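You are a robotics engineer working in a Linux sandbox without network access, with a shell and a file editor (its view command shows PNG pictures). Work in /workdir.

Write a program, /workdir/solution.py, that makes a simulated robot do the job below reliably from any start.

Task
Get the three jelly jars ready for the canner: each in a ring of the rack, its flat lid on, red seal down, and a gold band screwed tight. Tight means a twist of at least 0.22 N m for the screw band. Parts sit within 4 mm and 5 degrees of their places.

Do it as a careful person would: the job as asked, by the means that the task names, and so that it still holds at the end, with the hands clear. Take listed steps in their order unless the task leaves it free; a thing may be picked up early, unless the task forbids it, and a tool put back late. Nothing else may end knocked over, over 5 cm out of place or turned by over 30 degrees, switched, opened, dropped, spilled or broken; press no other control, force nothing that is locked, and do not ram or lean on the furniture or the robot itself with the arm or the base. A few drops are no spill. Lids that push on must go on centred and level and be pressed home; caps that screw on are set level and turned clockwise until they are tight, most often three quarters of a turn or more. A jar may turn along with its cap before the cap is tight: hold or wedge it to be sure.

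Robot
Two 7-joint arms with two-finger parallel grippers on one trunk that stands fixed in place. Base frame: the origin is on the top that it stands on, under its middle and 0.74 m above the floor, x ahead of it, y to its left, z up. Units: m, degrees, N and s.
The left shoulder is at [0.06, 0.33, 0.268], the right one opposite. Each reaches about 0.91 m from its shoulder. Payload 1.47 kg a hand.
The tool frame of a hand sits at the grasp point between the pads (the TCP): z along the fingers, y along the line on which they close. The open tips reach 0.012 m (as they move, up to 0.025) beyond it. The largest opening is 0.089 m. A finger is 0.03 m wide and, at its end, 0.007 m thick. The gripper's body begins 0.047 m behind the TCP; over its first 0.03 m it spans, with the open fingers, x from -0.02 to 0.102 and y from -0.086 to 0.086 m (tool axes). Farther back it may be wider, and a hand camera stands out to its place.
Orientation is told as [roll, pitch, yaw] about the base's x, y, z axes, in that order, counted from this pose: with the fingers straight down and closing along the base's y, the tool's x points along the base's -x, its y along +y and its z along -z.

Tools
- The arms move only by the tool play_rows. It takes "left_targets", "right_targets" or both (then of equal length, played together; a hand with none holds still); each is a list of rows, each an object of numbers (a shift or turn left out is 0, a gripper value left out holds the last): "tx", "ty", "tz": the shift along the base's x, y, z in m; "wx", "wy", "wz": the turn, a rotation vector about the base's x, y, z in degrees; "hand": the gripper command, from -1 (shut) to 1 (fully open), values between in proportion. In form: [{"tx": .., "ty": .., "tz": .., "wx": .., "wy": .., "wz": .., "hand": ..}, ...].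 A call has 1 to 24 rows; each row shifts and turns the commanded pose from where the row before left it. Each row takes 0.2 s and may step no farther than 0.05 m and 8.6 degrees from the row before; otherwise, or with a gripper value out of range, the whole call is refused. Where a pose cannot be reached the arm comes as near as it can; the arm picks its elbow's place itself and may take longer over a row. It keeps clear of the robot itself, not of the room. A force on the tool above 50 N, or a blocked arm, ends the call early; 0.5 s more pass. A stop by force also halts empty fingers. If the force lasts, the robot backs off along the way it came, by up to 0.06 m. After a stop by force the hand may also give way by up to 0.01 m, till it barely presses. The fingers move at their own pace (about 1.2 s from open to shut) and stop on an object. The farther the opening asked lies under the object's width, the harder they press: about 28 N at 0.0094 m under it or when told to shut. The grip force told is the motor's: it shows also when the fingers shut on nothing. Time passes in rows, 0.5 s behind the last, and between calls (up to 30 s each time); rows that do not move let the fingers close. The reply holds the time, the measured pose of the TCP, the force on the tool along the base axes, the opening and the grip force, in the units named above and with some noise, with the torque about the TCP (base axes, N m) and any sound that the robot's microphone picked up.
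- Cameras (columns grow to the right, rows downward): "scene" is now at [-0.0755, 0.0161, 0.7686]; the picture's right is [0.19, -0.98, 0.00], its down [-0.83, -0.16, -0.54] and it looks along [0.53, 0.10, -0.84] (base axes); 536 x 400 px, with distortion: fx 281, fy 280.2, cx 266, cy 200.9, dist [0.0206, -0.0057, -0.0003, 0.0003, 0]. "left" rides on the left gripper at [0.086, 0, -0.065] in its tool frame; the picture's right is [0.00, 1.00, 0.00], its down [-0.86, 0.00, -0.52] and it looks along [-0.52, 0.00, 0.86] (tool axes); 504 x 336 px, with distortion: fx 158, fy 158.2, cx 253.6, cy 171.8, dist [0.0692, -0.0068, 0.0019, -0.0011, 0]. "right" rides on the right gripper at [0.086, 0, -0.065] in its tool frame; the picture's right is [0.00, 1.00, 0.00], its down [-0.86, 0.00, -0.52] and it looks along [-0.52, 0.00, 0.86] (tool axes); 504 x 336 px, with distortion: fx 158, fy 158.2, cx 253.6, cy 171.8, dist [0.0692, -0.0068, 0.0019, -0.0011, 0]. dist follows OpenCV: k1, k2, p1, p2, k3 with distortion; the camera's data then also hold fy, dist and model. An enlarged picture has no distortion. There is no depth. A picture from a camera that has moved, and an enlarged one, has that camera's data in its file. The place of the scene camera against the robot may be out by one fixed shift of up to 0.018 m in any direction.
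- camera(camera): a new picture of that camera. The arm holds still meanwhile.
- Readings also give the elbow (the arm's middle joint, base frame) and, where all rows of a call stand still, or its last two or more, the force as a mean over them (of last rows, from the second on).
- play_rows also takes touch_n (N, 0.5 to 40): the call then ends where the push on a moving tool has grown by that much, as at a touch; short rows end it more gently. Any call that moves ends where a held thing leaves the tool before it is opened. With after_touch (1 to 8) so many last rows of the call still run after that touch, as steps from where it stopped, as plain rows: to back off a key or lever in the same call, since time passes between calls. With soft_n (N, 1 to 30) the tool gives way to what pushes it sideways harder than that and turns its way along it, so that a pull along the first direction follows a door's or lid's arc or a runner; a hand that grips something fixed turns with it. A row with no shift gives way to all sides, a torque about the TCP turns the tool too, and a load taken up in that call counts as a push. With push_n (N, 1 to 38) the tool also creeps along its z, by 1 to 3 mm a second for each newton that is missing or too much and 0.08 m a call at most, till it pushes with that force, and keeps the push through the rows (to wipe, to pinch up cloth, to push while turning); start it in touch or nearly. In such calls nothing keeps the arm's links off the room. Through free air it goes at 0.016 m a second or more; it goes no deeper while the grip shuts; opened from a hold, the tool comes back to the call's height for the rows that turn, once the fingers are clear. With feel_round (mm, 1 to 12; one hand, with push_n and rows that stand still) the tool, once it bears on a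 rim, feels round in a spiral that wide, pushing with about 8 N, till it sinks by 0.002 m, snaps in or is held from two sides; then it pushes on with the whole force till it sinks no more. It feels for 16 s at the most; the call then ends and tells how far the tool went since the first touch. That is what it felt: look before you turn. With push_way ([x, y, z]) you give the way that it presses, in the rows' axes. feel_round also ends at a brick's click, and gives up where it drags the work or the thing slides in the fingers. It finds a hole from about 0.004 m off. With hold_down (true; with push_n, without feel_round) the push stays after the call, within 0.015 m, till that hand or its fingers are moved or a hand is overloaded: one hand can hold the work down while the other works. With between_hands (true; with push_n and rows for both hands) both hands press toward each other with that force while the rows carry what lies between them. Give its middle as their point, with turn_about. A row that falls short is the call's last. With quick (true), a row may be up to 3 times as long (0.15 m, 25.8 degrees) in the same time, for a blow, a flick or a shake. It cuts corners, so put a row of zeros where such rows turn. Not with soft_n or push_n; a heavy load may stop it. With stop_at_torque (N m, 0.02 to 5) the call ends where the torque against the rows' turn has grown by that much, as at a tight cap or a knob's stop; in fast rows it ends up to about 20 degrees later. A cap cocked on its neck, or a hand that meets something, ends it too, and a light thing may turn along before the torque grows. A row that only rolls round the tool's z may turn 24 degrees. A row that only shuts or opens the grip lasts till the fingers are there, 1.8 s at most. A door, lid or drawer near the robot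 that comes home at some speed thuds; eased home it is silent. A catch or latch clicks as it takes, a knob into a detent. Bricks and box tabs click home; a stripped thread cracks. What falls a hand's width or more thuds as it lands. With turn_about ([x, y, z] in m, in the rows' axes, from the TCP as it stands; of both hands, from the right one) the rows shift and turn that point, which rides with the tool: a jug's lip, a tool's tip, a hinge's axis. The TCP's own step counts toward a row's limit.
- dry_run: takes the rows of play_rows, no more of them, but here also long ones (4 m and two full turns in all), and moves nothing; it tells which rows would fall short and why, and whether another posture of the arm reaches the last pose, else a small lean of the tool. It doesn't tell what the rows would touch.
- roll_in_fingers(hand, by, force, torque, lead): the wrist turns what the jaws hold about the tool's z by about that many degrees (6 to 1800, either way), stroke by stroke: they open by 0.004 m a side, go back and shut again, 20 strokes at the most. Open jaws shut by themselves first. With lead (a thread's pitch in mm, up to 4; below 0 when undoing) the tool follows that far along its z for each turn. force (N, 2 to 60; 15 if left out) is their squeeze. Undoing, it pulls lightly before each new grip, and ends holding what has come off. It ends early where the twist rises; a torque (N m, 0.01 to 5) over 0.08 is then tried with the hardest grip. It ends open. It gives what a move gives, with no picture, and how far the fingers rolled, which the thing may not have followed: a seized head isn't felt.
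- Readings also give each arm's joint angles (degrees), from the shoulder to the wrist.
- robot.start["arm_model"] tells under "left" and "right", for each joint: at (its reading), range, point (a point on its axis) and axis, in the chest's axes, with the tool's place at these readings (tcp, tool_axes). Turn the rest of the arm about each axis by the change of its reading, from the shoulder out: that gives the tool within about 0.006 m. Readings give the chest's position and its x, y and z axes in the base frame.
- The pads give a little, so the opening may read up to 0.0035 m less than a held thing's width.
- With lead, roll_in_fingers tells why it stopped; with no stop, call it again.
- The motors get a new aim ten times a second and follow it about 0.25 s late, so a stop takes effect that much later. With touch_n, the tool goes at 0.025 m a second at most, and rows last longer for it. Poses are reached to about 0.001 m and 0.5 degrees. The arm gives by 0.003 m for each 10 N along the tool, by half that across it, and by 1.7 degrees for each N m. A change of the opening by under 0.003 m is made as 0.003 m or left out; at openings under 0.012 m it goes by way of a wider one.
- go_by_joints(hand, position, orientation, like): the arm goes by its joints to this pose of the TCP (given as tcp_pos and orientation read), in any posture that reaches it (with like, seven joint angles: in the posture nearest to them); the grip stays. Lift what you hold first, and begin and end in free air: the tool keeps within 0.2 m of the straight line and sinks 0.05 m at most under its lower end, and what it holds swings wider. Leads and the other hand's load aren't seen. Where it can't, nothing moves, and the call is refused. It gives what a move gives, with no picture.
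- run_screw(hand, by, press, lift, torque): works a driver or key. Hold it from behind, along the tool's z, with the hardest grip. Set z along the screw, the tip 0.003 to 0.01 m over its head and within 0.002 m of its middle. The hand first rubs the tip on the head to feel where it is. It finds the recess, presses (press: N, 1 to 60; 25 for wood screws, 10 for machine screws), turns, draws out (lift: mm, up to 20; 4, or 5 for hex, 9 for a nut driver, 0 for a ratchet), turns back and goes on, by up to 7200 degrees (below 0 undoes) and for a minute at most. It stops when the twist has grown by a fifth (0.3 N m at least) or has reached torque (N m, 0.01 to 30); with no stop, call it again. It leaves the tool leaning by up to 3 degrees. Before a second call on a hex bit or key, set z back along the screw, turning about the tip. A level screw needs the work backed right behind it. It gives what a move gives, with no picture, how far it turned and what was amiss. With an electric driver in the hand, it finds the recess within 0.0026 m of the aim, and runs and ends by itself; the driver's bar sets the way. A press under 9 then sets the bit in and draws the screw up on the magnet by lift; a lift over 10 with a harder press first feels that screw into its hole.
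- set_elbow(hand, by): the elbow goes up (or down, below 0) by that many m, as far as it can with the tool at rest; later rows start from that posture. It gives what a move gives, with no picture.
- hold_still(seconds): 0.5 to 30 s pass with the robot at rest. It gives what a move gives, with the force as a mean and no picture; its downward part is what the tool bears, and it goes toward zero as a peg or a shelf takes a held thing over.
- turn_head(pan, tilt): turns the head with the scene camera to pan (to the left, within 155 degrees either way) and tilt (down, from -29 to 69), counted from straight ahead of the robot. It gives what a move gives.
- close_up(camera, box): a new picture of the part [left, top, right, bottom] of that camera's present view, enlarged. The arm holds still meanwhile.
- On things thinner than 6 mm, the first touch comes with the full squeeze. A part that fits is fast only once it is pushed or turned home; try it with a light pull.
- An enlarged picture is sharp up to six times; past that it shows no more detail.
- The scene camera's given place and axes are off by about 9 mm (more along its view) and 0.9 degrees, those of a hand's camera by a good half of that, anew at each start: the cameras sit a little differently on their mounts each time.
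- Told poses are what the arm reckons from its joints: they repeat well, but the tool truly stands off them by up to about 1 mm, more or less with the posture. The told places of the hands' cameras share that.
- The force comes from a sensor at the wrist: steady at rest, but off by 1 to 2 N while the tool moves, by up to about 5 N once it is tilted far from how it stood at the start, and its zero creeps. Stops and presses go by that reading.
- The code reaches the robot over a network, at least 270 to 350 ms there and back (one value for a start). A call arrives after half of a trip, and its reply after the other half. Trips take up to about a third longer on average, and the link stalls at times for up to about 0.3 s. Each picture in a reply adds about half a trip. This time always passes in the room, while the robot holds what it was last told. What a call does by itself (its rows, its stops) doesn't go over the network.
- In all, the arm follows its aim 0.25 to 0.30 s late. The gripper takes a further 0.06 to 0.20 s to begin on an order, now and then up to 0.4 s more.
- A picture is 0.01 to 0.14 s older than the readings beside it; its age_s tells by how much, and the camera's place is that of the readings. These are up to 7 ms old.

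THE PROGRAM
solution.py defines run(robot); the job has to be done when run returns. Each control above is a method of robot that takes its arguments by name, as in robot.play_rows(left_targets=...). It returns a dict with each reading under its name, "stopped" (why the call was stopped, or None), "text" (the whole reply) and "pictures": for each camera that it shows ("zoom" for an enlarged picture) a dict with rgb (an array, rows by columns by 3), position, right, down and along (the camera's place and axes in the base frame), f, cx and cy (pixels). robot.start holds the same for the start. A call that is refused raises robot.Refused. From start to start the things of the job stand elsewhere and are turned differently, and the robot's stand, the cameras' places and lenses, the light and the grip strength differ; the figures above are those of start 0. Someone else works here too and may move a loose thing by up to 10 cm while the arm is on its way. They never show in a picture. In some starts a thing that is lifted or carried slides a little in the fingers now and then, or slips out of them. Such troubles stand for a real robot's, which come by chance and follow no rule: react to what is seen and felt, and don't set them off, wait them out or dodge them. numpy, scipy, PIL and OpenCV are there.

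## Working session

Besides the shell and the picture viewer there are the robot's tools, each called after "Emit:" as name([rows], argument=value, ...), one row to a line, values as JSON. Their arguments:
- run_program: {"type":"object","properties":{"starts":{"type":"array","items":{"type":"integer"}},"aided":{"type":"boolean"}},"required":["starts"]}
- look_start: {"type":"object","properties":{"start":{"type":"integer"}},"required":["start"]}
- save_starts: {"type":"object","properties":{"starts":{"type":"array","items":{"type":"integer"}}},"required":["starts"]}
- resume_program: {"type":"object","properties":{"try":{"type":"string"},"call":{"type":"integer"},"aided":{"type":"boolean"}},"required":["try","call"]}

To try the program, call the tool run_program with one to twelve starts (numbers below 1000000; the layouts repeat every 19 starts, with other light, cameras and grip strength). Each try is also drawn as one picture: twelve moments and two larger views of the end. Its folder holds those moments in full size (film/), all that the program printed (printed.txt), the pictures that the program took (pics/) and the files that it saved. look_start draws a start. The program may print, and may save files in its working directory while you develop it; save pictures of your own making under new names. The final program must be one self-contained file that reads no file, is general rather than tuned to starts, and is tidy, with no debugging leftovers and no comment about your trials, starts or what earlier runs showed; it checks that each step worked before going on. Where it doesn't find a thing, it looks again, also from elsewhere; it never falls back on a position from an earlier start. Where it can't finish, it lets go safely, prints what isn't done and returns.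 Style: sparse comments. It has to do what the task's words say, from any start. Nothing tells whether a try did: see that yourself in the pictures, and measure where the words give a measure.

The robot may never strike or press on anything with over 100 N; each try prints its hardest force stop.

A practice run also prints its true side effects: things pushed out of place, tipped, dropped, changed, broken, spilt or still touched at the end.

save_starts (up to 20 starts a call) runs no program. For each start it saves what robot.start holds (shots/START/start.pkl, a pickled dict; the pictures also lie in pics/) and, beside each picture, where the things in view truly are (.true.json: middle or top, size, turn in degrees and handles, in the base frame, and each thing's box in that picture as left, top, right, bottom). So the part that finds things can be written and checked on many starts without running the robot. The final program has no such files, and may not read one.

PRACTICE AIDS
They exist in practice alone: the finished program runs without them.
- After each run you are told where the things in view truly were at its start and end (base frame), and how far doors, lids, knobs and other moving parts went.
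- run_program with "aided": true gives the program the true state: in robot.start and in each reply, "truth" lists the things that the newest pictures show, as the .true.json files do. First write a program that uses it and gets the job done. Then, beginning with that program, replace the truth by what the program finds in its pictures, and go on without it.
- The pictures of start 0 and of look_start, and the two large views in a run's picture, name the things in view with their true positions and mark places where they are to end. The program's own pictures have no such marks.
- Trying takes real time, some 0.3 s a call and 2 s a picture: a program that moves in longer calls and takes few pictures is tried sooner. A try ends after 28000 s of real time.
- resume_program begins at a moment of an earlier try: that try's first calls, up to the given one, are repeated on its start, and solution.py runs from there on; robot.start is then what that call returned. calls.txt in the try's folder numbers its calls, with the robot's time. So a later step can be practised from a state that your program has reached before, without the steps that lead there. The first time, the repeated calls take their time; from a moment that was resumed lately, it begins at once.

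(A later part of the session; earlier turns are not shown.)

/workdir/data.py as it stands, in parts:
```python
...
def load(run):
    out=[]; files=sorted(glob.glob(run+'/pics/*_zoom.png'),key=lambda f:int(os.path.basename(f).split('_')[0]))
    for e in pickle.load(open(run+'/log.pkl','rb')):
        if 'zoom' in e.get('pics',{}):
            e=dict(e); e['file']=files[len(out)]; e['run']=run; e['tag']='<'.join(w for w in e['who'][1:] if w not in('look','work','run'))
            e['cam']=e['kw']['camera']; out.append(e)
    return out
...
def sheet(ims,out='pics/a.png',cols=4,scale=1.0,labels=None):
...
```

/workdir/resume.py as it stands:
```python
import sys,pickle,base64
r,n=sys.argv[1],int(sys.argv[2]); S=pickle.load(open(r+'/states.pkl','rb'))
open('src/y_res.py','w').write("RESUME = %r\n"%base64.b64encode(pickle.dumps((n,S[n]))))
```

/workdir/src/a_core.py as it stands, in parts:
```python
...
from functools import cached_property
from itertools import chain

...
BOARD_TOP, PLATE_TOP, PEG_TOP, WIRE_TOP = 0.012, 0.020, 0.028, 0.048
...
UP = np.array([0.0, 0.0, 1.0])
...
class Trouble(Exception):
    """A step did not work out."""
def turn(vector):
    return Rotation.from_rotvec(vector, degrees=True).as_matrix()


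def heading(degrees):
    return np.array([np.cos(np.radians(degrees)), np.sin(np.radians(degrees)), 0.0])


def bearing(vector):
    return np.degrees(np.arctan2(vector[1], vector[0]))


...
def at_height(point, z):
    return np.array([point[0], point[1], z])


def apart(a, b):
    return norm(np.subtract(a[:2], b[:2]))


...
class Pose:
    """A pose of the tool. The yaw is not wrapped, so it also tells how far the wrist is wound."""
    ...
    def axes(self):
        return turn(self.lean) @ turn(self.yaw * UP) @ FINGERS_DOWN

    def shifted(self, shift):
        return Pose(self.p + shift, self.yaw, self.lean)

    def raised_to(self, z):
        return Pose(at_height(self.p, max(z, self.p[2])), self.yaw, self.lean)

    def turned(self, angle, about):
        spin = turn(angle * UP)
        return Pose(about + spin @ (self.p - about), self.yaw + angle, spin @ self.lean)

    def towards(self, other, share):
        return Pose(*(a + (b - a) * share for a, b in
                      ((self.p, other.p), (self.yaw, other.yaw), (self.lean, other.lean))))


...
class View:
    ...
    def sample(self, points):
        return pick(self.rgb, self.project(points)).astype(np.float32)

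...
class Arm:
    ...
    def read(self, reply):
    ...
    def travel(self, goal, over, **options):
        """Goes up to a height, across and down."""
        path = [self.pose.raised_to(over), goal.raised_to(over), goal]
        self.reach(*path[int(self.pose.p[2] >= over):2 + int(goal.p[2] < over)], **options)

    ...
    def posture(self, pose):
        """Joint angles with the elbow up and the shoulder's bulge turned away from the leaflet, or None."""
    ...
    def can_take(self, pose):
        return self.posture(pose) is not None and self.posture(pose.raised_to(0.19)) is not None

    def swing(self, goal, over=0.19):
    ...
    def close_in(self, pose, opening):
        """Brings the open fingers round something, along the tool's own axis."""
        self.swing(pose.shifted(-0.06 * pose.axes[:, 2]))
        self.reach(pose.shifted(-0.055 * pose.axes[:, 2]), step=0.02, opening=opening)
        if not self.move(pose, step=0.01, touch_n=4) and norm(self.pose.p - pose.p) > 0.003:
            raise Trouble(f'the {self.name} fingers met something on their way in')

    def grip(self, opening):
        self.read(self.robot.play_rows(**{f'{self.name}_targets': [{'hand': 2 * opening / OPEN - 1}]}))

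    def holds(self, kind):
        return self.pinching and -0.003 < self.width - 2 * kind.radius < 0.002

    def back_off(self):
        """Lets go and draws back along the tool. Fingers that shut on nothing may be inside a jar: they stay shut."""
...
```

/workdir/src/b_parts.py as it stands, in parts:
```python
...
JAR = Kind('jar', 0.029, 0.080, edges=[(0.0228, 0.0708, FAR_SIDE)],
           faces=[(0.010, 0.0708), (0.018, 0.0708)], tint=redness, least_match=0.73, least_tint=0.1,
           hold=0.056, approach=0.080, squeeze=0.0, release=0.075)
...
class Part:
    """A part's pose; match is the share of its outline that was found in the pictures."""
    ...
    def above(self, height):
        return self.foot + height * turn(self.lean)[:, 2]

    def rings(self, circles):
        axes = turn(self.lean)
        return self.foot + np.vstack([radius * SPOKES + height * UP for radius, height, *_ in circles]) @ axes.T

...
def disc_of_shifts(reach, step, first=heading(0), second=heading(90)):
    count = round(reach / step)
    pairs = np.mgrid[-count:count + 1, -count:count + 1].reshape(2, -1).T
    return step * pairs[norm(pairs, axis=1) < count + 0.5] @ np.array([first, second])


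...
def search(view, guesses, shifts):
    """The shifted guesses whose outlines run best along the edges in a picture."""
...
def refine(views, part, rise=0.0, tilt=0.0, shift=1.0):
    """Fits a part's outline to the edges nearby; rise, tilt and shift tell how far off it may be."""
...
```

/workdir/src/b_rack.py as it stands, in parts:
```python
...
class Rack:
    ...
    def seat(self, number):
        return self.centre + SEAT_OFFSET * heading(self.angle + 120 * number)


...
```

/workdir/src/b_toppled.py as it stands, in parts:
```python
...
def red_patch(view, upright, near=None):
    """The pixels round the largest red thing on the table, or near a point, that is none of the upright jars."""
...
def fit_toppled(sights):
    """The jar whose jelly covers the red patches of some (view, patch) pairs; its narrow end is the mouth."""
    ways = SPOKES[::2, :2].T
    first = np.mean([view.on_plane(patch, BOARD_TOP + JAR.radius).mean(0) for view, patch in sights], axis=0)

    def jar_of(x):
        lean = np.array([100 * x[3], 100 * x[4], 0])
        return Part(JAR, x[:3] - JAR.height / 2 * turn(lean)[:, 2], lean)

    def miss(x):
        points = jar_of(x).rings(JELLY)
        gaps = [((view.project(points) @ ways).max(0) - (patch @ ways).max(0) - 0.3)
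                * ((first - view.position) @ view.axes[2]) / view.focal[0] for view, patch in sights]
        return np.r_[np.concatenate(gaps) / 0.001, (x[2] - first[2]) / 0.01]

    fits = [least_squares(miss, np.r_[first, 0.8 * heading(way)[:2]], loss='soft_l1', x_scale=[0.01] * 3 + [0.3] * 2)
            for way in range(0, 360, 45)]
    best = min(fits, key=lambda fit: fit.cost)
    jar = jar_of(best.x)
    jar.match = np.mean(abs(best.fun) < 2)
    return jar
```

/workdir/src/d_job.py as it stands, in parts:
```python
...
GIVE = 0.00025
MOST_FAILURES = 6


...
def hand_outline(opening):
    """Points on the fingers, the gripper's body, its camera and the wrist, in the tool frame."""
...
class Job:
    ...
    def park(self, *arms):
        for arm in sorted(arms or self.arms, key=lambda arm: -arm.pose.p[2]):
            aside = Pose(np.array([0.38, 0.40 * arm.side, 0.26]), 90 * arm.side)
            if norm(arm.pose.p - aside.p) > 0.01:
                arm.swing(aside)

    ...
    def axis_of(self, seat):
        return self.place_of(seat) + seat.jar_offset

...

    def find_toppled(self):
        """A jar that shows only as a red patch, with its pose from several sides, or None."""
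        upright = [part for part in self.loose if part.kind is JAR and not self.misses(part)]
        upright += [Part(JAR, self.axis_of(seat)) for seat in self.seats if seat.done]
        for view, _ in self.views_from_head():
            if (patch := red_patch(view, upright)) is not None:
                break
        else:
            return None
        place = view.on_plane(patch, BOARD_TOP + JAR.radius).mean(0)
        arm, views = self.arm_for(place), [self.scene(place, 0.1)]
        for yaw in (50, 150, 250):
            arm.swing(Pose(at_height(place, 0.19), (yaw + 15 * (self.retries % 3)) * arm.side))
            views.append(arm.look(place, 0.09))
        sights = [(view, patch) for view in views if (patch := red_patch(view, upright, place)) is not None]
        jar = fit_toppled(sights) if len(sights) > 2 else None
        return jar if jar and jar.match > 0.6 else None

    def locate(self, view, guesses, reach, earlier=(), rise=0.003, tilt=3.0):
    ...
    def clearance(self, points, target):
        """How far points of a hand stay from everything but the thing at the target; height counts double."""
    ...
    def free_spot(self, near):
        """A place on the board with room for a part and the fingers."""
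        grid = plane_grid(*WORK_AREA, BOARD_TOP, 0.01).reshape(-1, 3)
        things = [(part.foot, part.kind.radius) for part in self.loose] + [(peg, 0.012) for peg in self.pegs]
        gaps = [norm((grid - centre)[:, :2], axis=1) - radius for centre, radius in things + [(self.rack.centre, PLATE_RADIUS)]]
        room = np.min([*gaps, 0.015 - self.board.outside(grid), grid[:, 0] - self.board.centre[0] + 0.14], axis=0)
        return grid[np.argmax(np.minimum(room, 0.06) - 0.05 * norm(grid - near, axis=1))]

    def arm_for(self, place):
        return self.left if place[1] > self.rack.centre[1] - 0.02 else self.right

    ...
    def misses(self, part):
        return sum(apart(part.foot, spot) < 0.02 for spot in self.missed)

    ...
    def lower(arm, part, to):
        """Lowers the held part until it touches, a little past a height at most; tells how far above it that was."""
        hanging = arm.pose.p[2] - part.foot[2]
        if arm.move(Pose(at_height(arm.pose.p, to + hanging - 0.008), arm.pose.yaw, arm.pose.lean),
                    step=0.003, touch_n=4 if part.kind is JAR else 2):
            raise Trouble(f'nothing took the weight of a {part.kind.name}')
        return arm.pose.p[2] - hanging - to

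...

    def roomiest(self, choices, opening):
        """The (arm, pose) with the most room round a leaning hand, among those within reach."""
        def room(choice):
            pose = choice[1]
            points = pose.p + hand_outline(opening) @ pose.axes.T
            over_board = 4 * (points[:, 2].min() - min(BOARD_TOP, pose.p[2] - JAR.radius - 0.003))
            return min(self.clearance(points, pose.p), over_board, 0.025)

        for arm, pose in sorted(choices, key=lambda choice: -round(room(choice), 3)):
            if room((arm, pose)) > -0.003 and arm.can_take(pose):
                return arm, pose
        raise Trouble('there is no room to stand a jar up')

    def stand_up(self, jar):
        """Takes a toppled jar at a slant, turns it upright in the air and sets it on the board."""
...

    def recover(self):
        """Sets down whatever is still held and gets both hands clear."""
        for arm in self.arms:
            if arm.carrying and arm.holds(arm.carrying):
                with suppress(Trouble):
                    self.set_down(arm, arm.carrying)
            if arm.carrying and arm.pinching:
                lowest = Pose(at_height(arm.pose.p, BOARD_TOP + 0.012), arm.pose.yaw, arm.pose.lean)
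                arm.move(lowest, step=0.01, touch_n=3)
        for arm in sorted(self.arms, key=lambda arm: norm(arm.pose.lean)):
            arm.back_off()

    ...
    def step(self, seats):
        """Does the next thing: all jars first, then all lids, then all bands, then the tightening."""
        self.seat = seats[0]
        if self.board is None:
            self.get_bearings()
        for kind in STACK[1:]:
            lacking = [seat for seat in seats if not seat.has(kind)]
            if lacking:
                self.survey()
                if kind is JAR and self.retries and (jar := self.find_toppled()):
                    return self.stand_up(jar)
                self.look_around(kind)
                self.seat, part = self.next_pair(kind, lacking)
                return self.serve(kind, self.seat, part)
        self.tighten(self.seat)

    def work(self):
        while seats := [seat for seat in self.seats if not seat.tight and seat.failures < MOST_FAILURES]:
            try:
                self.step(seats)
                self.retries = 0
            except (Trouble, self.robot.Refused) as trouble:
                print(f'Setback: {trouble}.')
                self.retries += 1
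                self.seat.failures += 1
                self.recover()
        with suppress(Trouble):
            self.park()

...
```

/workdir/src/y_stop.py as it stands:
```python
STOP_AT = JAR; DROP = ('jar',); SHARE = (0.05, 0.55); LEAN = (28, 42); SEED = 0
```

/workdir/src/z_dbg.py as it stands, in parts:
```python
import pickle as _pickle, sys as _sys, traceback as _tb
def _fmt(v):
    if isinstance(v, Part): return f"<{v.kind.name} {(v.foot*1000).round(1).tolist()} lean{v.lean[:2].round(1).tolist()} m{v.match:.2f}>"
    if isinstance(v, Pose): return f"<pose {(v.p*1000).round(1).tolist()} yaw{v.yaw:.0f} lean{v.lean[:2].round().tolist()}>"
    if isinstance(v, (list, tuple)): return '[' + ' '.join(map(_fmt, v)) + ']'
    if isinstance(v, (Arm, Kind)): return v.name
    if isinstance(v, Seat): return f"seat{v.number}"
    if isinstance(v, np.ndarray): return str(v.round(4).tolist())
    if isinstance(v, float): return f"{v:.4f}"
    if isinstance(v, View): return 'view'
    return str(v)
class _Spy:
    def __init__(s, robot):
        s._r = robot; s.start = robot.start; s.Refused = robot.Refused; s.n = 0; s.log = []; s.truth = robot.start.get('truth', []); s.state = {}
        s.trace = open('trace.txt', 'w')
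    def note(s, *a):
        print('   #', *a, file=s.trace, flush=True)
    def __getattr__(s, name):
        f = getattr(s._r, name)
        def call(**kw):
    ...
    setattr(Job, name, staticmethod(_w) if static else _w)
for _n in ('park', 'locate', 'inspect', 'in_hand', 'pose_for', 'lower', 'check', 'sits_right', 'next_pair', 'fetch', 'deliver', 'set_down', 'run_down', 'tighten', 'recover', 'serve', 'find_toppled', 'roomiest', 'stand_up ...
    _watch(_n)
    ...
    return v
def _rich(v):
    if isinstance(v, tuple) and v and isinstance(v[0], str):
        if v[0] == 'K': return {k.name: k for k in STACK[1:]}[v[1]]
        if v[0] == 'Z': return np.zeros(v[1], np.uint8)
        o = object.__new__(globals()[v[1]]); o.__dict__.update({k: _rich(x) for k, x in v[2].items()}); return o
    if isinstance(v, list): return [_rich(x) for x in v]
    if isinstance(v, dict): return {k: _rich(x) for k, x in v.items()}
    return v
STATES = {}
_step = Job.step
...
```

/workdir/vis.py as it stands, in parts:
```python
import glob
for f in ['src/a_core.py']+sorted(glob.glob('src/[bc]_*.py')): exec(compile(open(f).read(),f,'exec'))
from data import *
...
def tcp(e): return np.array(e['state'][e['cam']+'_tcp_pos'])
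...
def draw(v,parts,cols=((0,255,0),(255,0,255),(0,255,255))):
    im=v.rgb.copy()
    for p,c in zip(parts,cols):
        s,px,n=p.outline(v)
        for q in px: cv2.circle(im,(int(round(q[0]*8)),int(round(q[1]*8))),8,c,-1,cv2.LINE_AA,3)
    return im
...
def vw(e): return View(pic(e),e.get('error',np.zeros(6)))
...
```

View /workdir/pics/a.png

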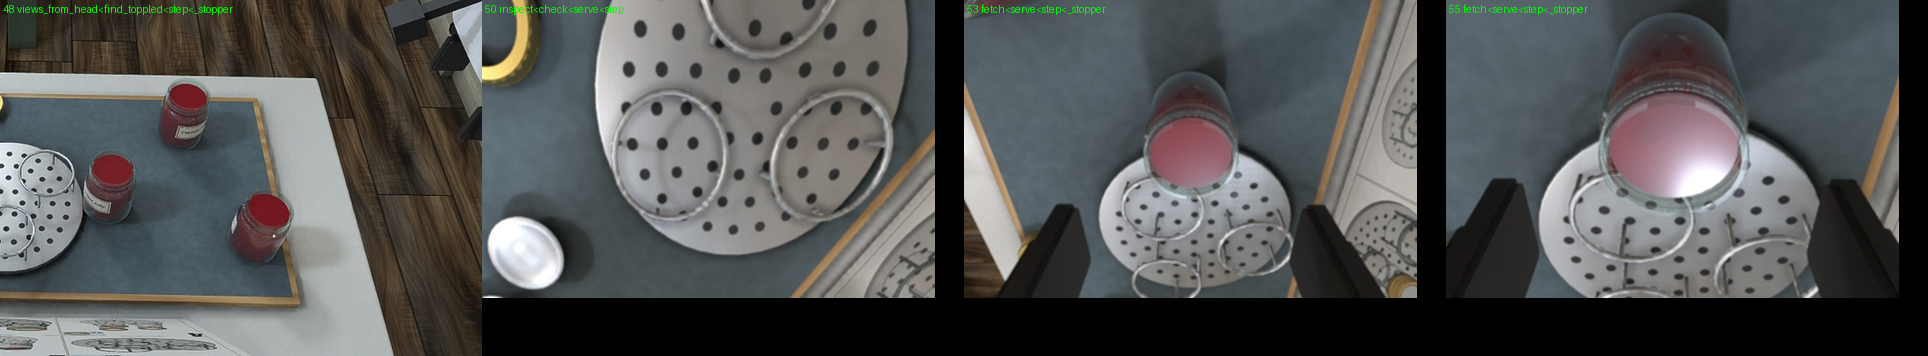

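```bash
cd /workdir; cat > t.py <<'E'
from vis import *
D={e['n']:e for e in load('runs/024_start17')}
v1,v2=vw(D[53]),vw(D[55])
p=Part(JAR,np.array([.4057,-.095,.0126]))
for q in search(v2,[p],disc_of_shifts(0.004,0.001)):
    f=refine([v1,v2],q,0.01,0)
    print(f.foot,f.match,[JAR.tint(v.sample(f.rings(JAR.faces)[None])).mean() for v in (v1,v2)], [refine([v],f,0.0,0).match for v in (v1,v2)])
sheet([draw(v1,[f]),draw(v2,[f])],cols=2,scale=1.7)
E
python3 t.py
```

```text
[ 0.4059 -0.0964  0.0151] 0.7014072294726136 [np.float32(0.25092044), np.float32(0.08883381)] [np.float64(0.7633234304695306), np.float64(0.8239736525630817)]
[ 0.4066 -0.0953  0.0154] 0.5739477316279543 [np.float32(0.2441801), np.float32(0.08942396)] [np.float64(0.6013574460030574), np.float64(0.8338137931740327)]
```

View /workdir/pics/a.png

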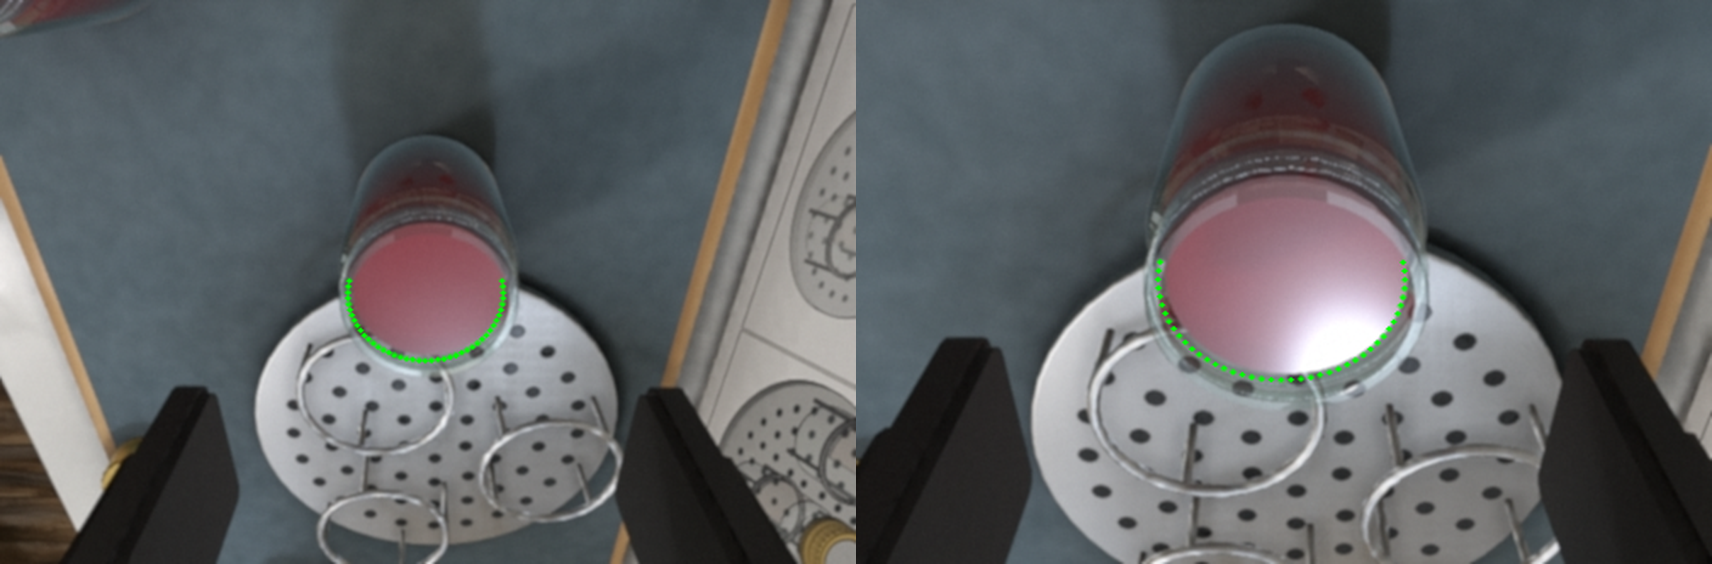

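```bash
cd /workdir; cp -r src src_bak1; python3 - <<'E'
import re
s=open('src/d_job.py').read()
a=s.index("    def roomiest(self, choices, opening):"); b=s.index("    def recover(self):")
new='''    def stand_up(self, arm, grasp, goal):
        """Takes a toppled jar at a slant, turns it in the air and sets it on the board."""
        self.park(*(other for other in self.arms if other is not arm))
        arm.close_in(grasp, JAR.approach)
        arm.grip(JAR.squeeze)
        if not arm.holds(JAR):
            raise Trouble('the fingers missed a jar')
        arm.carrying = JAR
        arm.travel(goal.shifted(0.025 * UP), 0.18, step=0.02, twist=6, within=0.002)
        self.lower(arm, Part(JAR, at_height(goal.p, BOARD_TOP + 0.022)), BOARD_TOP)
        arm.back_off()

'''
s=s[:a]+new+s[b:]
a=s.index("    def arm_for(self, place):")
new='''    def roomy(self, poses):
        """The leaning poses that leave room round the hand, the roomiest first."""
        def room(pose):
            points = pose.p + hand_outline(JAR.approach) @ pose.axes.T
            over_board = 2 * (points[:, 2].min() - min(BOARD_TOP, pose.p[2] - JAR.radius - 0.003))
            return round(min(self.clearance(points, pose.p), over_board, 0.012), 3)
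        return [pose for pose in sorted(poses, key=room, reverse=True) if room(pose) > -0.002]

    def ways_to_stand_up(self, jar):
        """Each (arm, grasp, goal) that sets a toppled jar on its foot, then those that lay it where there is room."""
        tilt, spot = norm(jar.lean), self.free_spot(jar.foot)
        hinge = jar.lean / tilt
        for left_over in (0, 90):
            for arm in sorted(self.arms, key=lambda arm: arm is not self.arm_for(jar.foot)):
                grasps = [Pose(jar.above(hold) + 0.003 * UP, yaw, slant * hinge)
                          for hold in (0.05, 0.06, 0.04, 0.025) for slant in (45, 30, 60, 20, 10, 0, -15)
                          for yaw in bearing(hinge) + 90 + 180 * np.arange(-3, 3) if -15 < yaw * arm.side < 330]
                for grasp in filter(arm.can_take, self.roomy(grasps)):
                    offset = turn((left_over - tilt) * hinge) @ (grasp.p - jar.above(JAR.height / 2))
                    middle = spot + (JAR.radius if left_over else JAR.height / 2) * UP
                    placed = Pose(middle + offset, grasp.yaw, grasp.lean + (left_over - tilt) * hinge)
                    goals = [placed.turned(angle, spot) for angle in sorted(range(-300, 301, 20), key=abs)
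                             if 20 < (grasp.yaw + angle) * arm.side < 300]
                    for goal in filter(arm.can_take, self.roomy(goals)):
                        if all(arm.can_take(grasp.towards(goal, share).raised_to(0.18)) for share in (0, 0.3, 0.6)):
                            yield arm, grasp, goal
                            break

'''
s=s[:a]+new+s[a:]
open('src/d_job.py','w').write(s)
s=open('src/a_core.py').read()
s=s.replace("""        return self.posture(pose) is not None and self.posture(pose.raised_to(0.19)) is not None
""","""        way_in = pose.shifted(-0.06 * pose.axes[:, 2]).raised_to(0.19)
        return self.posture(pose) is not None and self.posture(way_in) is not None
""")
open('src/a_core.py','w').write(s)
E
cat > plan.py <<'E'
import pickle,glob,time,sys
for f in ['a_core','b_parts','b_rack','b_toppled','d_job']: exec(compile(open(f'src/{f}.py').read(),f,'exec'))
z=open('src/z_dbg.py').read()
exec(z[z.index('def _fmt'):z.index('class _Spy')]); exec(z[z.index('def _rich'):z.index('STATES = {}')])
np.set_printoptions(suppress=True,linewidth=200,precision=4)
def job_at(run,n):
    j,l,r=pickle.load(open(run+'/states.pkl','rb'))[n]
    self=object.__new__(Job); self.__dict__.update(_rich(j))
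    self.arms=self.left,self.right=object.__new__(Arm),object.__new__(Arm)
    for a,d in zip(self.arms,(l,r)): a.__dict__.update(_rich(d))
    return self
def lying(c,way,tilt=90):
    lean=tilt*heading(way+90); return Part(JAR,np.array(c)-0.04*turn(lean)[:,2],lean)
E
cat > t.py <<'E'
from plan import *
from multiprocessing import Pool
def trial(seed):
    rng=np.random.default_rng(seed)
    run=['runs/024_start%d'%k for k in (1,2,14,17)][seed%4]
    S=pickle.load(open(run+'/states.pkl','rb')); n=sorted(S)[1]
    j=job_at(run,n)
    while True:
        c=np.array([rng.uniform(.31,.56),rng.uniform(-.26,0.0),.041]); way=rng.uniform(0,360); jar=lying(c,way)
        pts=np.array([jar.above(h) for h in (0.015,0.04,0.065)])
        if all(norm(pts[:,:2]-p.foot[:2],axis=1).min()>0.06 for p in j.loose) and norm(pts[:,:2]-j.rack.centre[:2],axis=1).min()>0.112: break
    t=time.time(); w=next(j.ways_to_stand_up(jar),None)
    return f"{seed} {c[:2].round(2)} way{way:.0f} {time.time()-t:.1f}s "+(_fmt(list(w))+(' LAY' if w[2].p[2]<0.048 else '') if w else 'NONE')
with Pool(8) as P:
    for l in P.map(trial,range(48)): print(l)
E
nproc; time python3 t.py
```

```text
2multiprocessing.pool.RemoteTraceback: 
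"""
Traceback (most recent call last):
  File "/workdir/t.py", line 13, in trial
    return f"{seed} {c[:2].round(2)} way{way:.0f} {time.time()-t:.1f}s "+(_fmt(list(w))+(' LAY' if w[2].p[2]<0.048 else '') if w else 'NONE')
                                                                          ^^^^
NameError: name '_fmt' is not defined
"""

The above exception was the direct cause of the following exception:

Traceback (most recent call last):
  File "/workdir/t.py", line 15, in <module>
    for l in P.map(trial,range(48)): print(l)
             ~~~~~^^^^^^^^^^^^^^^^^
NameError: name '_fmt' is not defined

real	0m10.143s
user	0m18.746s
sys	0m0.166s
```

```bash
cd /workdir; sed -i 's/^from plan import \*/from plan import *\nfrom plan import _fmt/; s/Pool(8)/Pool(2)/' t.py; time python3 t.py | sed 's/, /,/g'
```

```text
0 [ 0.54 -0.05] way1 0.6s [right <pose [553.8,-47.7,44.0] yaw-179 lean[-0.0,20.0]> <pose [517.7,-72.0,62.0] yaw-139 lean[46.0,-53.0]>]
1 [ 0.55 -0.18] way152 0.4s [right <pose [538.3,-174.3,44.0] yaw-28 lean[-14.0,-27.0]> <pose [532.0,-202.2,62.0] yaw-48 lean[44.0,40.0]>]
2 [ 0.38 -0.18] way293 0.9s [right <pose [383.3,-200.8,44.0] yaw-247 lean[0.0,0.0]> <pose [362.1,-152.2,72.0] yaw-47 lean[66.0,62.0]>]
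3 [ 0.46 -0.24] way156 0.3s [right <pose [446.4,-231.4,44.0] yaw-24 lean[-4.0,-9.0]> <pose [450.3,-253.0,62.0] yaw-84 lean[80.0,8.0]>]
4 [ 0.55 -0.13] way351 1.8s [right <pose [565.5,-130.0,44.0] yaw-189 lean[3.0,20.0]> <pose [509.9,-107.0,72.0] yaw-269 lean[-70.0,-2.0]>]
5 [ 0.51 -0.05] way186 0.5s [right <pose [491.3,-51.9,44.0] yaw6 lean[1.0,-10.0]> <pose [531.7,-72.4,72.0] yaw-54 lean[65.0,46.0]>]
6 [ 0.44 -0.17] way133 0.2s [right <pose [437.7,-163.4,44.0] yaw-227 lean[-33.0,-31.0]> <pose [449.9,-187.0,62.0] yaw-87 lean[-45.0,-2.0]>]
7 [ 0.37 -0.18] way314 0.8s [right <pose [355.8,-171.3,44.0] yaw-226 lean[-11.0,-11.0]> <pose [349.5,-139.3,44.0] yaw-226 lean[-11.0,-11.0]>] LAY
8 [ 0.42 -0.16] way39 0.6s [right <pose [407.7,-172.4,44.0] yaw-141 lean[-19.0,23.0]> <pose [388.6,-187.4,37.0] yaw-241 lean[-53.0,-29.0]>] LAY
9 [ 0.53 -0.19] way217 1.3s [right <pose [527.6,-185.4,44.0] yaw-143 lean[27.0,-36.0]> <pose [531.6,-157.5,52.0] yaw-123 lean[-38.0,24.0]>]
10 [ 0.35 -0.13] way49 0.2s [right <pose [353.9,-119.1,44.0] yaw-311 lean[-34.0,30.0]> <pose [348.9,-162.8,62.0] yaw-291 lean[42.0,-16.0]>]
11 [ 0.34 -0.13] way217 2.6s [left <pose [326.1,-142.1,44.0] yaw37 lean[6.0,-8.0]> <pose [369.7,-127.0,72.0] yaw97 lean[-79.0,-9.0]>]
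12 [ 0.35 -0.17] way83 0.2s [right <pose [356.0,-159.1,44.0] yaw-277 lean[-45.0,5.0]> <pose [372.8,-178.8,62.0] yaw-157 lean[-18.0,41.0]>]
13 [ 0.38 -0.24] way341 0.1s NONE
14 [ 0.53 -0.09] way197 3.6s [right <pose [525.0,-93.3,44.0] yaw-163 lean[18.0,-57.0]> <pose [532.9,-79.1,52.0] yaw-163 lean[-9.0,29.0]>]
15 [ 0.32 -0.11] way53 0.2s [right <pose [327.3,-103.4,44.0] yaw-307 lean[-36.0,27.0]> <pose [362.0,-142.2,62.0] yaw-227 lean[33.0,30.0]>]
16 [ 0.45 -0.15] way34 0.1s NONE
17 [ 0.52 -0.22] way201 1.3s [right <pose [521.3,-218.1,44.0] yaw-159 lean[16.0,-42.0]> <pose [532.8,-201.0,52.0] yaw-199 lean[15.0,42.0]>]
18 [ 0.47 -0.11] way171 0.2s [right <pose [471.1,-110.0,44.0] yaw-9 lean[-5.0,-30.0]> <pose [507.1,-120.6,52.0] yaw-169 lean[12.0,-59.0]>]
19 [ 0.33 -0.18] way259 0.8s [right <pose [328.0,-164.6,44.0] yaw-281 lean[29.0,-6.0]> <pose [361.4,-142.6,37.0] yaw-61 lean[53.0,29.0]>] LAY
20 [ 0.38 -0.14] way44 0.2s [right <pose [387.2,-133.2,44.0] yaw-316 lean[-31.0,32.0]> <pose [353.0,-169.8,62.0] yaw-176 lean[-3.0,45.0]>]
21 [ 0.51 -0.1 ] way256 0.6s [right <pose [502.8,-112.2,44.0] yaw-104 lean[44.0,-11.0]> <pose [522.7,-71.2,62.0] yaw-204 lean[19.0,41.0]>]
22 [ 0.4  -0.21] way32 0.2s [right <pose [410.1,-202.9,44.0] yaw-328 lean[-24.0,38.0]> <pose [372.5,-188.4,62.0] yaw-148 lean[-24.0,38.0]>]
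23 [ 0.48 -0.09] way46 0.2s [right <pose [473.1,-104.1,44.0] yaw-134 lean[-22.0,21.0]> <pose [457.0,-120.3,37.0] yaw-174 lean[7.0,-60.0]>] LAY
24 [ 0.39 -0.15] way207 1.3s [left <pose [383.6,-159.2,44.0] yaw27 lean[14.0,-27.0]> <pose [427.5,-138.4,62.0] yaw147 lean[-33.0,-50.0]>]
25 [ 0.35 -0.26] way78 0.6s [right <pose [354.3,-240.4,44.0] yaw-102 lean[-0.0,0.0]> <pose [351.4,-262.6,72.0] yaw-62 lean[79.0,42.0]>]
26 [ 0.43 -0.2 ] way24 0.4s [right <pose [419.2,-205.2,44.0] yaw-156 lean[-12.0,27.0]> <pose [408.3,-197.5,37.0] yaw-236 lean[-50.0,-34.0]>] LAY
27 [ 0.53 -0.02] way109 0.3s [right <pose [529.9,-38.4,44.0] yaw-71 lean[-28.0,-10.0]> <pose [531.9,-62.3,37.0] yaw-51 lean[47.0,37.0]>] LAY
28 [ 0.52 -0.03] way276 0.4s [left <pose [524.9,-49.8,44.0] yaw96 lean[10.0,1.0]> <pose [529.7,-57.0,72.0] yaw96 lean[-80.0,-8.0]>]
29 [ 0.32 -0.13] way187 1.9s [right <pose [312.6,-129.6,44.0] yaw-173 lean[4.0,-30.0]> <pose [467.1,-110.4,44.0] yaw-253 lean[-29.0,-9.0]>] LAY
30 [ 0.37 -0.15] way33 0.2s [right <pose [377.3,-143.0,44.0] yaw-327 lean[-25.0,38.0]> <pose [352.9,-169.3,62.0] yaw-167 lean[-10.0,44.0]>]
31 [ 0.39 -0.11] way354 0.4s [right <pose [370.6,-105.0,44.0] yaw-186 lean[3.0,30.0]> <pose [358.8,-127.3,37.0] yaw-246 lean[-55.0,-25.0]>] LAY
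32 [ 0.35 -0.11] way136 0.2s [right <pose [342.9,-104.2,44.0] yaw-44 lean[-7.0,-7.0]> <pose [381.3,-142.7,62.0] yaw-64 lean[72.0,35.0]>]
33 [ 0.42 -0.11] way327 0.1s NONE
34 [ 0.47 -0.13] way284 0.9s [right <pose [477.6,-153.6,44.0] yaw-256 lean[0.0,0.0]> <pose [469.7,-113.0,72.0] yaw-96 lean[89.0,-10.0]>]
35 [ 0.39 -0.14] way337 0.9s [right <pose [394.5,-140.8,44.0] yaw-23 lean[18.0,41.0]> <pose [357.8,-127.9,52.0] yaw-43 lean[-31.0,-33.0]>]
36 [ 0.36 -0.16] way322 0.6s [right <pose [343.4,-147.2,44.0] yaw-218 lean[19.0,24.0]> <pose [351.6,-132.6,37.0] yaw-58 lean[51.0,32.0]>] LAY
37 [ 0.49 -0.09] way25 0.3s [right <pose [504.2,-79.6,44.0] yaw-155 lean[-13.0,27.0]> <pose [468.3,-107.5,72.0] yaw-235 lean[-49.0,-34.0]>]
38 [ 0.43 -0.2 ] way259 0.5s [right <pose [429.6,-204.9,44.0] yaw-281 lean[29.0,-6.0]> <pose [438.5,-157.4,62.0] yaw-241 lean[-52.0,-29.0]>]
39 [ 0.44 -0.12] way49 0.2s [right <pose [442.0,-112.2,44.0] yaw-131 lean[-23.0,20.0]> <pose [408.1,-147.7,62.0] yaw-231 lean[-47.0,-38.0]>]
40 [ 0.49 -0.08] way339 0.2s [right <pose [501.8,-83.3,44.0] yaw-201 lean[4.0,9.0]> <pose [469.4,-112.9,62.0] yaw-101 lean[79.0,-15.0]>]
41 [ 0.55 -0.06] way45 0.5s [right <pose [555.6,-53.2,44.0] yaw-135 lean[-14.0,14.0]> <pose [520.8,-92.9,62.0] yaw-75 lean[68.0,19.0]>]
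42 [ 0.5  -0.15] way309 1.1s [right <pose [516.1,-161.4,44.0] yaw-231 lean[0.0,0.0]> <pose [481.0,-112.8,72.0] yaw-71 lean[85.0,29.0]>]
43 [ 0.38 -0.19] way152 0.2s [right <pose [362.0,-178.2,44.0] yaw-208 lean[-21.0,-40.0]> <pose [419.9,-197.0,72.0] yaw-88 lean[-45.0,-2.0]>]
44 [ 0.34 -0.19] way146 0.1s NONE
45 [ 0.45 -0.12] way275 1.0s [right <pose [452.0,-107.6,44.0] yaw-265 lean[0.0,0.0]> <pose [468.7,-95.1,44.0] yaw-265 lean[0.0,0.0]>] LAY
46 [ 0.41 -0.18] way91 0.2s [right <pose [407.4,-165.2,44.0] yaw-269 lean[-45.0,-0.0]> <pose [412.6,-198.5,62.0] yaw-149 lean[-23.0,39.0]>]
47 [ 0.42 -0.18] way257 0.4s [right <pose [414.0,-198.8,44.0] yaw-283 lean[0.0,-0.0]> <pose [431.4,-142.7,72.0] yaw-63 lean[80.0,41.0]>]
real	0m16.154s
user	0m30.997s
sys	0m0.111s
```

```bash
cd /workdir; python3 - <<'E'
s=open('src/d_job.py').read()
s=s.replace("""        return [pose for pose in sorted(poses, key=room, reverse=True) if room(pose) > -0.002]
""","""        return [pose for pose in sorted(poses, key=room, reverse=True) if room(pose) > -0.002 and norm(pose.lean) < 73]
""")
s=s.replace("""                    goals = [placed.turned(angle, spot) for angle in sorted(range(-300, 301, 20), key=abs)
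                             if 20 < (grasp.yaw + angle) * arm.side < 300]
""","""                    goals = [placed.turned(yaw * arm.side - grasp.yaw, spot) for yaw in range(30, 300, 15)]
                    goals.sort(key=lambda goal: goal.axes[:, 2] @ heading(70 * arm.side))
""")
s=s.replace("""        return jar if jar and jar.match > 0.6 else None
""","""        return jar if jar and jar.match > 0.7 and norm(jar.lean) > 6 else None
""")
s=s.replace("""                if kind is JAR and self.retries and (jar := self.find_toppled()):
                    return self.stand_up(jar)
""","""                if kind is JAR and (way := self.way_to_stand_up(len(lacking))):
                    return self.stand_up(*way)
""")
s=s.replace("""    def arm_for(self, place):""","""    def way_to_stand_up(self, wanted):
        \"\"\"What to do about a toppled jar, if there is one. One that has no room counts as an obstacle for now.\"\"\"
        upright = [part for part in self.loose if part.kind is JAR and not self.misses(part)]
        jar = self.find_toppled(upright) if len(upright) < wanted else None
        if jar is None:
            return None
        self.loose = upright + [part for part in self.loose if part.kind is not JAR]
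        ways = list(islice(self.ways_to_stand_up(jar), 3))
        if ways and not (upright and self.retries > 2):
            return ways[self.seat.failures % len(ways) if self.retries > 1 else 0]
        self.missed.append(at_height(jar.above(JAR.height / 2), BOARD_TOP))
        self.loose.append(Part(JAR, self.missed[-1]))
        return None

    def arm_for(self, place):""")
s=s.replace("""    def find_toppled(self):""","""    def find_toppled(self, upright):""")
s=s.replace("""        upright = [part for part in self.loose if part.kind is JAR and not self.misses(part)]
        upright += [Part(JAR, self.axis_of(seat)) for seat in self.seats if seat.done]
""","""        upright = upright + [Part(JAR, self.axis_of(seat)) for seat in self.seats if seat.done]
""")
s=s.replace("""        while seats := [seat for seat in self.seats if not seat.tight and seat.failures < MOST_FAILURES]:
            try:""","""        for _ in range(MOST_STEPS):
            seats = [seat for seat in self.seats if not seat.tight and seat.failures < MOST_FAILURES]
            if not seats:
                break
            try:""")
s=s.replace("MOST_FAILURES = 6\n","MOST_STEPS, MOST_FAILURES = 40, 6\n")
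open('src/d_job.py','w').write(s)
s=open('src/a_core.py').read()
s=s.replace("from itertools import chain","from itertools import chain, islice")
open('src/a_core.py','w').write(s)
s=open('src/b_toppled.py').read()
s=s.replace("""    fits = [least_squares(miss, np.r_[first, 0.8 * heading(way)[:2]], loss='soft_l1', x_scale=[0.01] * 3 + [0.3] * 2)
            for way in range(0, 360, 45)]
    best = min(fits, key=lambda fit: fit.cost)
""","""    leans = [np.zeros(3)] + [0.8 * heading(way) for way in range(0, 360, 45)]
    fits = [least_squares(miss, np.r_[first, lean[:2]], loss='soft_l1', x_scale=[0.01] * 3 + [0.3] * 2) for lean in leans]
    best = min(fits, key=lambda fit: fit.cost + 1e6 * (norm(fit.x[3:]) > 1.35))
""")
open('src/b_toppled.py','w').write(s)
s=open('src/z_dbg.py').read()
s=s.replace("'roomiest', ","'way_to_stand_up', ")
open('src/z_dbg.py','w').write(s)
E
cat > t2.py <<'E'
from vis import *
import sys
for run in sys.argv[1:]:
    D=load(run); k=0
    while k<len(D):
        if D[k]['tag'].startswith('find_toppled') and D[k]['cam']=='scene':
            E=D[k:k+4]; k+=4
            views=[vw(e) for e in E]; place=at_height(tcp(E[1]),0.04)
            T=[t for t in E[0]['truth']+E[1]['truth'] if t['name']=='jelly jar']
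            t=min(T,key=lambda t:apart(t['centre'],place))
            up=[Part(JAR,at_height(u['centre'],u['centre'][2]-0.04)) for u in T if apart(u['centre'],t['centre'])>0.01]
            s=[(v,p) for v in views if (p:=red_patch(v,up,place)) is not None]
            if len(s)>2:
                j=fit_toppled(s); print(run,E[0]['n'],len(s),j.above(.04).round(3),t['centre'],'lean',norm(j.lean).round(1),t['tilt'],'m',j.match.round(2))
            else: print(run,E[0]['n'],'few',len(s))
        else: k+=1
E
python3 t2.py runs/024_start17 runs/023_start15 | head -8
```

```text
runs/024_start17 63 4 [ 0.406 -0.095  0.058] [0.405, -0.094, 0.052] lean 0.5 0 m 0.48
runs/024_start17 75 4 [ 0.407 -0.096  0.058] [0.405, -0.094, 0.052] lean 5.0 0 m 0.52
runs/024_start17 87 4 [ 0.407 -0.096  0.058] [0.405, -0.094, 0.052] lean 4.8 0 m 0.48
runs/024_start17 99 4 [ 0.406 -0.095  0.057] [0.405, -0.094, 0.052] lean 1.3 0 m 0.48
runs/024_start17 150 4 [ 0.407 -0.096  0.058] [0.405, -0.094, 0.052] lean 4.3 0 m 0.46
runs/024_start17 162 4 [ 0.406 -0.095  0.058] [0.405, -0.094, 0.052] lean 1.5 0 m 0.48
runs/024_start17 180 4 [ 0.407 -0.096  0.058] [0.405, -0.094, 0.052] lean 5.0 0 m 0.51
runs/024_start17 192 4 [ 0.407 -0.096  0.058] [0.405, -0.094, 0.052] lean 4.6 0 m 0.47
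```

```bash
cd /workdir; echo "STOP_AT = JAR; DROP = ('jar',); SHARE = (0.45, 0.9); LEAN = (28, 42); SEED = 1" > src/y_stop.py; ./build.sh a_core.py b_parts.py b_rack.py b_toppled.py d_job.py y_stop.py z_dbg.py z_stop.py z_drop.py
```

```text
(no output)
```

Emit:
run_program(starts=[1,2,14,17], aided=true)

```text
start 1: the program ran to its end; ended at 1157 s after 636 calls; force stops 0; side effects: none; picture: runs/025_start1/film.png
truly, at the start (base frame, m): jelly jar middle [0.381, -0.118, 0.052], turned -10.0 degrees; flat lid middle [0.485, 0.175, 0.03], turned 90.0 degrees; jelly jar middle [0.318, -0.257, 0.052], turned 169.0 degrees; flat lid middle [0.485, 0.243, 0.03], turned 90.0 degrees; jelly jar middle [0.5, -0.2, 0.052], turned -78.0 degrees; flat lid middle [0.485, 0.311, 0.03], turned 90.0 degrees; screw band middle [0.57, 0.056, 0.02], turned -176.0 degrees; screw band middle [0.353, 0.233, 0.02], turned -73.0 degrees; screw band middle [0.475, 0.392, 0.008], turned 106.0 degrees; canning rack middle [0.4, 0.025, 0.03], turned 90.0 degrees; parts board middle [0.43, 0.025, 0.014], turned 90.0 degrees; leaflet middle [0.17, 0.025, 0.133], turned 90.0 degrees
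truly, at the end (base frame, m): jelly jar middle [0.448, -0.001, 0.071], turned -96.0 degrees; flat lid middle [0.357, 0.042, 0.1], turned -59.0 degrees; jelly jar middle [0.357, 0.042, 0.06], turned 26.0 degrees; flat lid middle [0.485, 0.243, 0.03], turned 90.0 degrees; jelly jar middle [0.269, -0.103, 0.038], turned -178.0 degrees; flat lid middle [0.485, 0.311, 0.03], turned 90.0 degrees; screw band middle [0.57, 0.056, 0.02], turned -176.0 degrees; screw band middle [0.357, 0.042, 0.096], turned 49.0 degrees; screw band middle [0.475, 0.392, 0.008], turned 106.0 degrees; canning rack middle [0.41, 0.043, 0.03], turned 92.0 degrees
drop jar [ 0.405 -0.019] -> ([0.44, -0.026, 0.071], 55) call 42
Setback: x.
Setback: the right arm was stopped: stopped in row 14 (right hand): the held thing left the tool; the commanded pose is now the measured one.
Setback: the rack was not where it had been.
Setback: a jar is no longer where it was seen.
Setback: a jar is no longer where it was seen.
Setback: a jar is no longer where it was seen.
Setback: a jar is no longer where it was seen.
drop jar [ 0.365 -0.022] -> ([0.447, -0.004, 0.071], 24) call 148
Setback: x.
drop jar [ 0.392 -0.06 ] -> ([0.447, -0.004, 0.071], 24) call 222
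Setback: x.
Setback: a jar is no longer where it was seen.
Setback: a jar is no longer where it was seen.
Setback: a jar is no longer where it was seen.
Setback: a jar is no longer where it was seen.
Setback: a jar is no longer where it was seen.
Setback: a jar is no longer where it was seen.
Setback: the right fingers met something on their way in.
Setback: the right fingers met something on their way in.
Setback: the right fingers met something on their way in.
Setback: the right fingers met something on their way in.
Setback: the right fingers met something on their way in.
Setback: the right fingers met something on their way in.
Not done: ring 1 still needs: jar, lid, band; ring 2 still needs: jar, lid, band; the band in ring 3 may not be tight.

start 2: the program ran to its end; ended at 1294 s after 662 calls; force stops 1, the hardest at 53 N; side effects: none; picture: runs/025_start2/film.png
truly, at the start (base frame, m): jelly jar middle [0.398, -0.183, 0.052], turned 170.0 degrees; flat lid middle [0.485, 0.175, 0.03], turned 90.0 degrees; jelly jar middle [0.511, -0.129, 0.052], turned 91.0 degrees; flat lid middle [0.485, 0.243, 0.03], turned 90.0 degrees; jelly jar middle [0.453, -0.294, 0.052], turned -129.0 degrees; flat lid middle [0.485, 0.311, 0.03], turned 90.0 degrees; screw band middle [0.542, 0.025, 0.02], turned 166.0 degrees; screw band middle [0.405, 0.279, 0.02], turned -145.0 degrees; screw band middle [0.405, 0.377, 0.014], turned 46.0 degrees; canning rack middle [0.4, 0.025, 0.03], turned 90.0 degrees; parts board middle [0.43, 0.025, 0.014], turned 90.0 degrees; leaflet middle [0.163, 0.037, 0.133], turned 91.0 degrees
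truly, at the end (base frame, m): jelly jar middle [0.428, 0.069, 0.06], turned 108.0 degrees; flat lid middle [0.427, -0.021, 0.1], turned 24.0 degrees; jelly jar middle [0.337, -0.109, 0.041], turned 25.0 degrees; flat lid middle [0.428, 0.069, 0.1], turned -26.0 degrees; jelly jar middle [0.427, -0.021, 0.06], turned 174.0 degrees; flat lid middle [0.486, 0.311, 0.03], turned 90.0 degrees; screw band middle [0.547, 0.028, 0.02], turned 164.0 degrees; screw band middle [0.427, -0.021, 0.096], turned 142.0 degrees; screw band middle [0.428, 0.069, 0.096], turned 177.0 degrees; canning rack middle [0.401, 0.025, 0.03], turned 90.0 degrees
drop jar [ 0.46 -0.01] -> ([0.542, 0.035, 0.055], 93) call 44
Setback: x.
Setback: a jar is no longer where it was seen.
Setback: the left arm was stopped: stopped (left hand): the arm was blocked (upper arm on something outside); the commanded pose is now the measured one.
Setback: a jar is no longer where it was seen.
Setback: the right arm cannot reach [0.39  0.133 0.19 ].
Setback: the right arm cannot reach [0.425 0.07  0.16 ].
Setback: the left arm was stopped: stopped (left hand): the arm was blocked (upper arm on something outside); the commanded pose is now the measured one.
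Setback: the left arm was stopped: stopped (left hand): the arm was blocked (upper arm on something outside); the commanded pose is now the measured one.
drop jar [0.381 0.008] -> ([0.381, 0.01, 0.088], 0) call 217
Setback: x.
Setback: a jar is no longer where it was seen.
Setback: the right arm cannot reach [0.312 0.087 0.19 ].
Setback: the right arm cannot reach [0.276 0.025 0.19 ].
Setback: the right arm was stopped: stopped in row 12 (left hand): the force on the tool passed its limit at 53 N (the readings are from after the stop) (hand on the other arm); the commanded pose is now the measured one.
Setback: the right arm cannot reach [0.312 0.087 0.19 ].
Setback: the right arm cannot reach [0.276 0.025 0.19 ].
Setback: the right arm was stopped: stopped in row 5 (right hand): the held thing left the tool; the commanded pose is now the measured one.
Setback: a band does not go into its place.
Not done: ring 3 still needs: jar, lid, band.

start 14: the program ran to its end; ended at 421 s after 217 calls; force stops 0; side effects: none; picture: runs/025_start14/film.png
truly, at the start (base frame, m): jelly jar middle [0.319, -0.144, 0.052], turned 95.0 degrees; flat lid middle [0.485, 0.175, 0.03], turned 90.0 degrees; jelly jar middle [0.369, -0.283, 0.052], turned -2.0 degrees; flat lid middle [0.485, 0.243, 0.03], turned 90.0 degrees; jelly jar middle [0.533, -0.227, 0.052], turned -170.0 degrees; flat lid middle [0.485, 0.311, 0.03], turned 90.0 degrees; screw band middle [0.55, 0.058, 0.02], turned 58.0 degrees; screw band middle [0.293, 0.304, 0.02], turned -60.0 degrees; screw band middle [0.364, 0.401, 0.008], turned -143.0 degrees; canning rack middle [0.4, 0.025, 0.03], turned 90.0 degrees; parts board middle [0.43, 0.025, 0.014], turned 90.0 degrees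; leaflet middle [0.162, -0.02, 0.133], turned 89.0 degrees
truly, at the end (base frame, m): jelly jar middle [0.427, 0.072, 0.06], turned -87.0 degrees; flat lid middle [0.485, 0.175, 0.03], turned 90.0 degrees; jelly jar middle [0.348, 0.025, 0.06], turned -32.0 degrees; flat lid middle [0.485, 0.243, 0.03], turned 90.0 degrees; jelly jar middle [0.428, -0.021, 0.06], turned -14.0 degrees; flat lid middle [0.485, 0.311, 0.03], turned 90.0 degrees; screw band middle [0.55, 0.058, 0.02], turned 58.0 degrees; screw band middle [0.293, 0.304, 0.02], turned -60.0 degrees; screw band middle [0.364, 0.401, 0.008], turned -143.0 degrees; canning rack middle [0.4, 0.025, 0.03], turned 90.0 degrees; parts board middle [0.43, 0.025, 0.014], turned 90.0 degrees; leaflet middle [0.162, -0.02, 0.133], turned 89.0 degrees
drop jar [ 0.38  -0.022] -> ([0.329, -0.231, 0.041], 90) call 42
Setback: x.
drop jar [ 0.356 -0.107] -> ([0.374, -0.134, 0.052], 0) call 131
Setback: x.
drop jar [ 0.483 -0.133] -> ([0.481, -0.156, 0.041], 90) call 173
Setback: x.

start 17: the program ran to its end; ended at 744 s after 432 calls; force stops 0; side effects: none; picture: runs/025_start17/film.png
truly, at the start (base frame, m): jelly jar middle [0.402, -0.165, 0.052], turned 166.0 degrees; flat lid middle [0.485, 0.175, 0.03], turned 90.0 degrees; jelly jar middle [0.355, -0.261, 0.052], turned 137.0 degrees; flat lid middle [0.485, 0.243, 0.03], turned 90.0 degrees; jelly jar middle [0.515, -0.191, 0.052], turned -62.0 degrees; flat lid middle [0.485, 0.311, 0.03], turned 90.0 degrees; screw band middle [0.549, 0.064, 0.02], turned 44.0 degrees; screw band middle [0.397, 0.271, 0.02], turned 57.0 degrees; screw band middle [0.386, 0.367, 0.016], turned -149.0 degrees; canning rack middle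 [0.4, 0.025, 0.03], turned 90.0 degrees; parts board middle [0.43, 0.025, 0.014], turned 90.0 degrees; leaflet middle [0.164, 0.033, 0.133], turned 91.0 degrees
truly, at the end (base frame, m): jelly jar middle [0.427, 0.07, 0.06], turned 95.0 degrees; flat lid middle [0.427, 0.069, 0.1], turned 18.0 degrees; jelly jar middle [0.317, -0.283, 0.041], turned 76.0 degrees; flat lid middle [0.485, 0.243, 0.03], turned 90.0 degrees; jelly jar middle [0.381, -0.01, 0.088], turned 39.0 degrees; flat lid middle [0.485, 0.311, 0.03], turned 90.0 degrees; screw band middle [0.427, 0.07, 0.096], turned -65.0 degrees; screw band middle [0.397, 0.271, 0.02], turned 57.0 degrees; screw band middle [0.386, 0.367, 0.016], turned -149.0 degrees; canning rack middle [0.401, 0.025, 0.03], turned 90.0 degrees
Setback: the right arm was stopped: stopped in row 5 (right hand): the held thing left the tool; the commanded pose is now the measured one.
drop jar [ 0.373 -0.008] -> ([0.381, -0.01, 0.088], 1) call 83
Setback: x.
Setback: a jar is no longer where it was seen.
drop jar [ 0.405 -0.097] -> ([0.317, -0.283, 0.041], 90) call 119
Setback: x.
Setback: a jar is no longer where it was seen.
Setback: a jar is no longer where it was seen.
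Setback: a jar is no longer where it was seen.
Setback: a jar is no longer where it was seen.
Setback: a jar is no longer where it was seen.
Setback: a jar is no longer where it was seen.
Setback: a jar is no longer where it was seen.
Setback: a jar is no longer where it was seen.
Setback: a jar is no longer where it was seen.
Setback: a jar is no longer where it was seen.
Setback: a jar is no longer where it was seen.
Not done: ring 1 still needs: jar, lid, band; ring 3 still needs: jar, lid, band.
```

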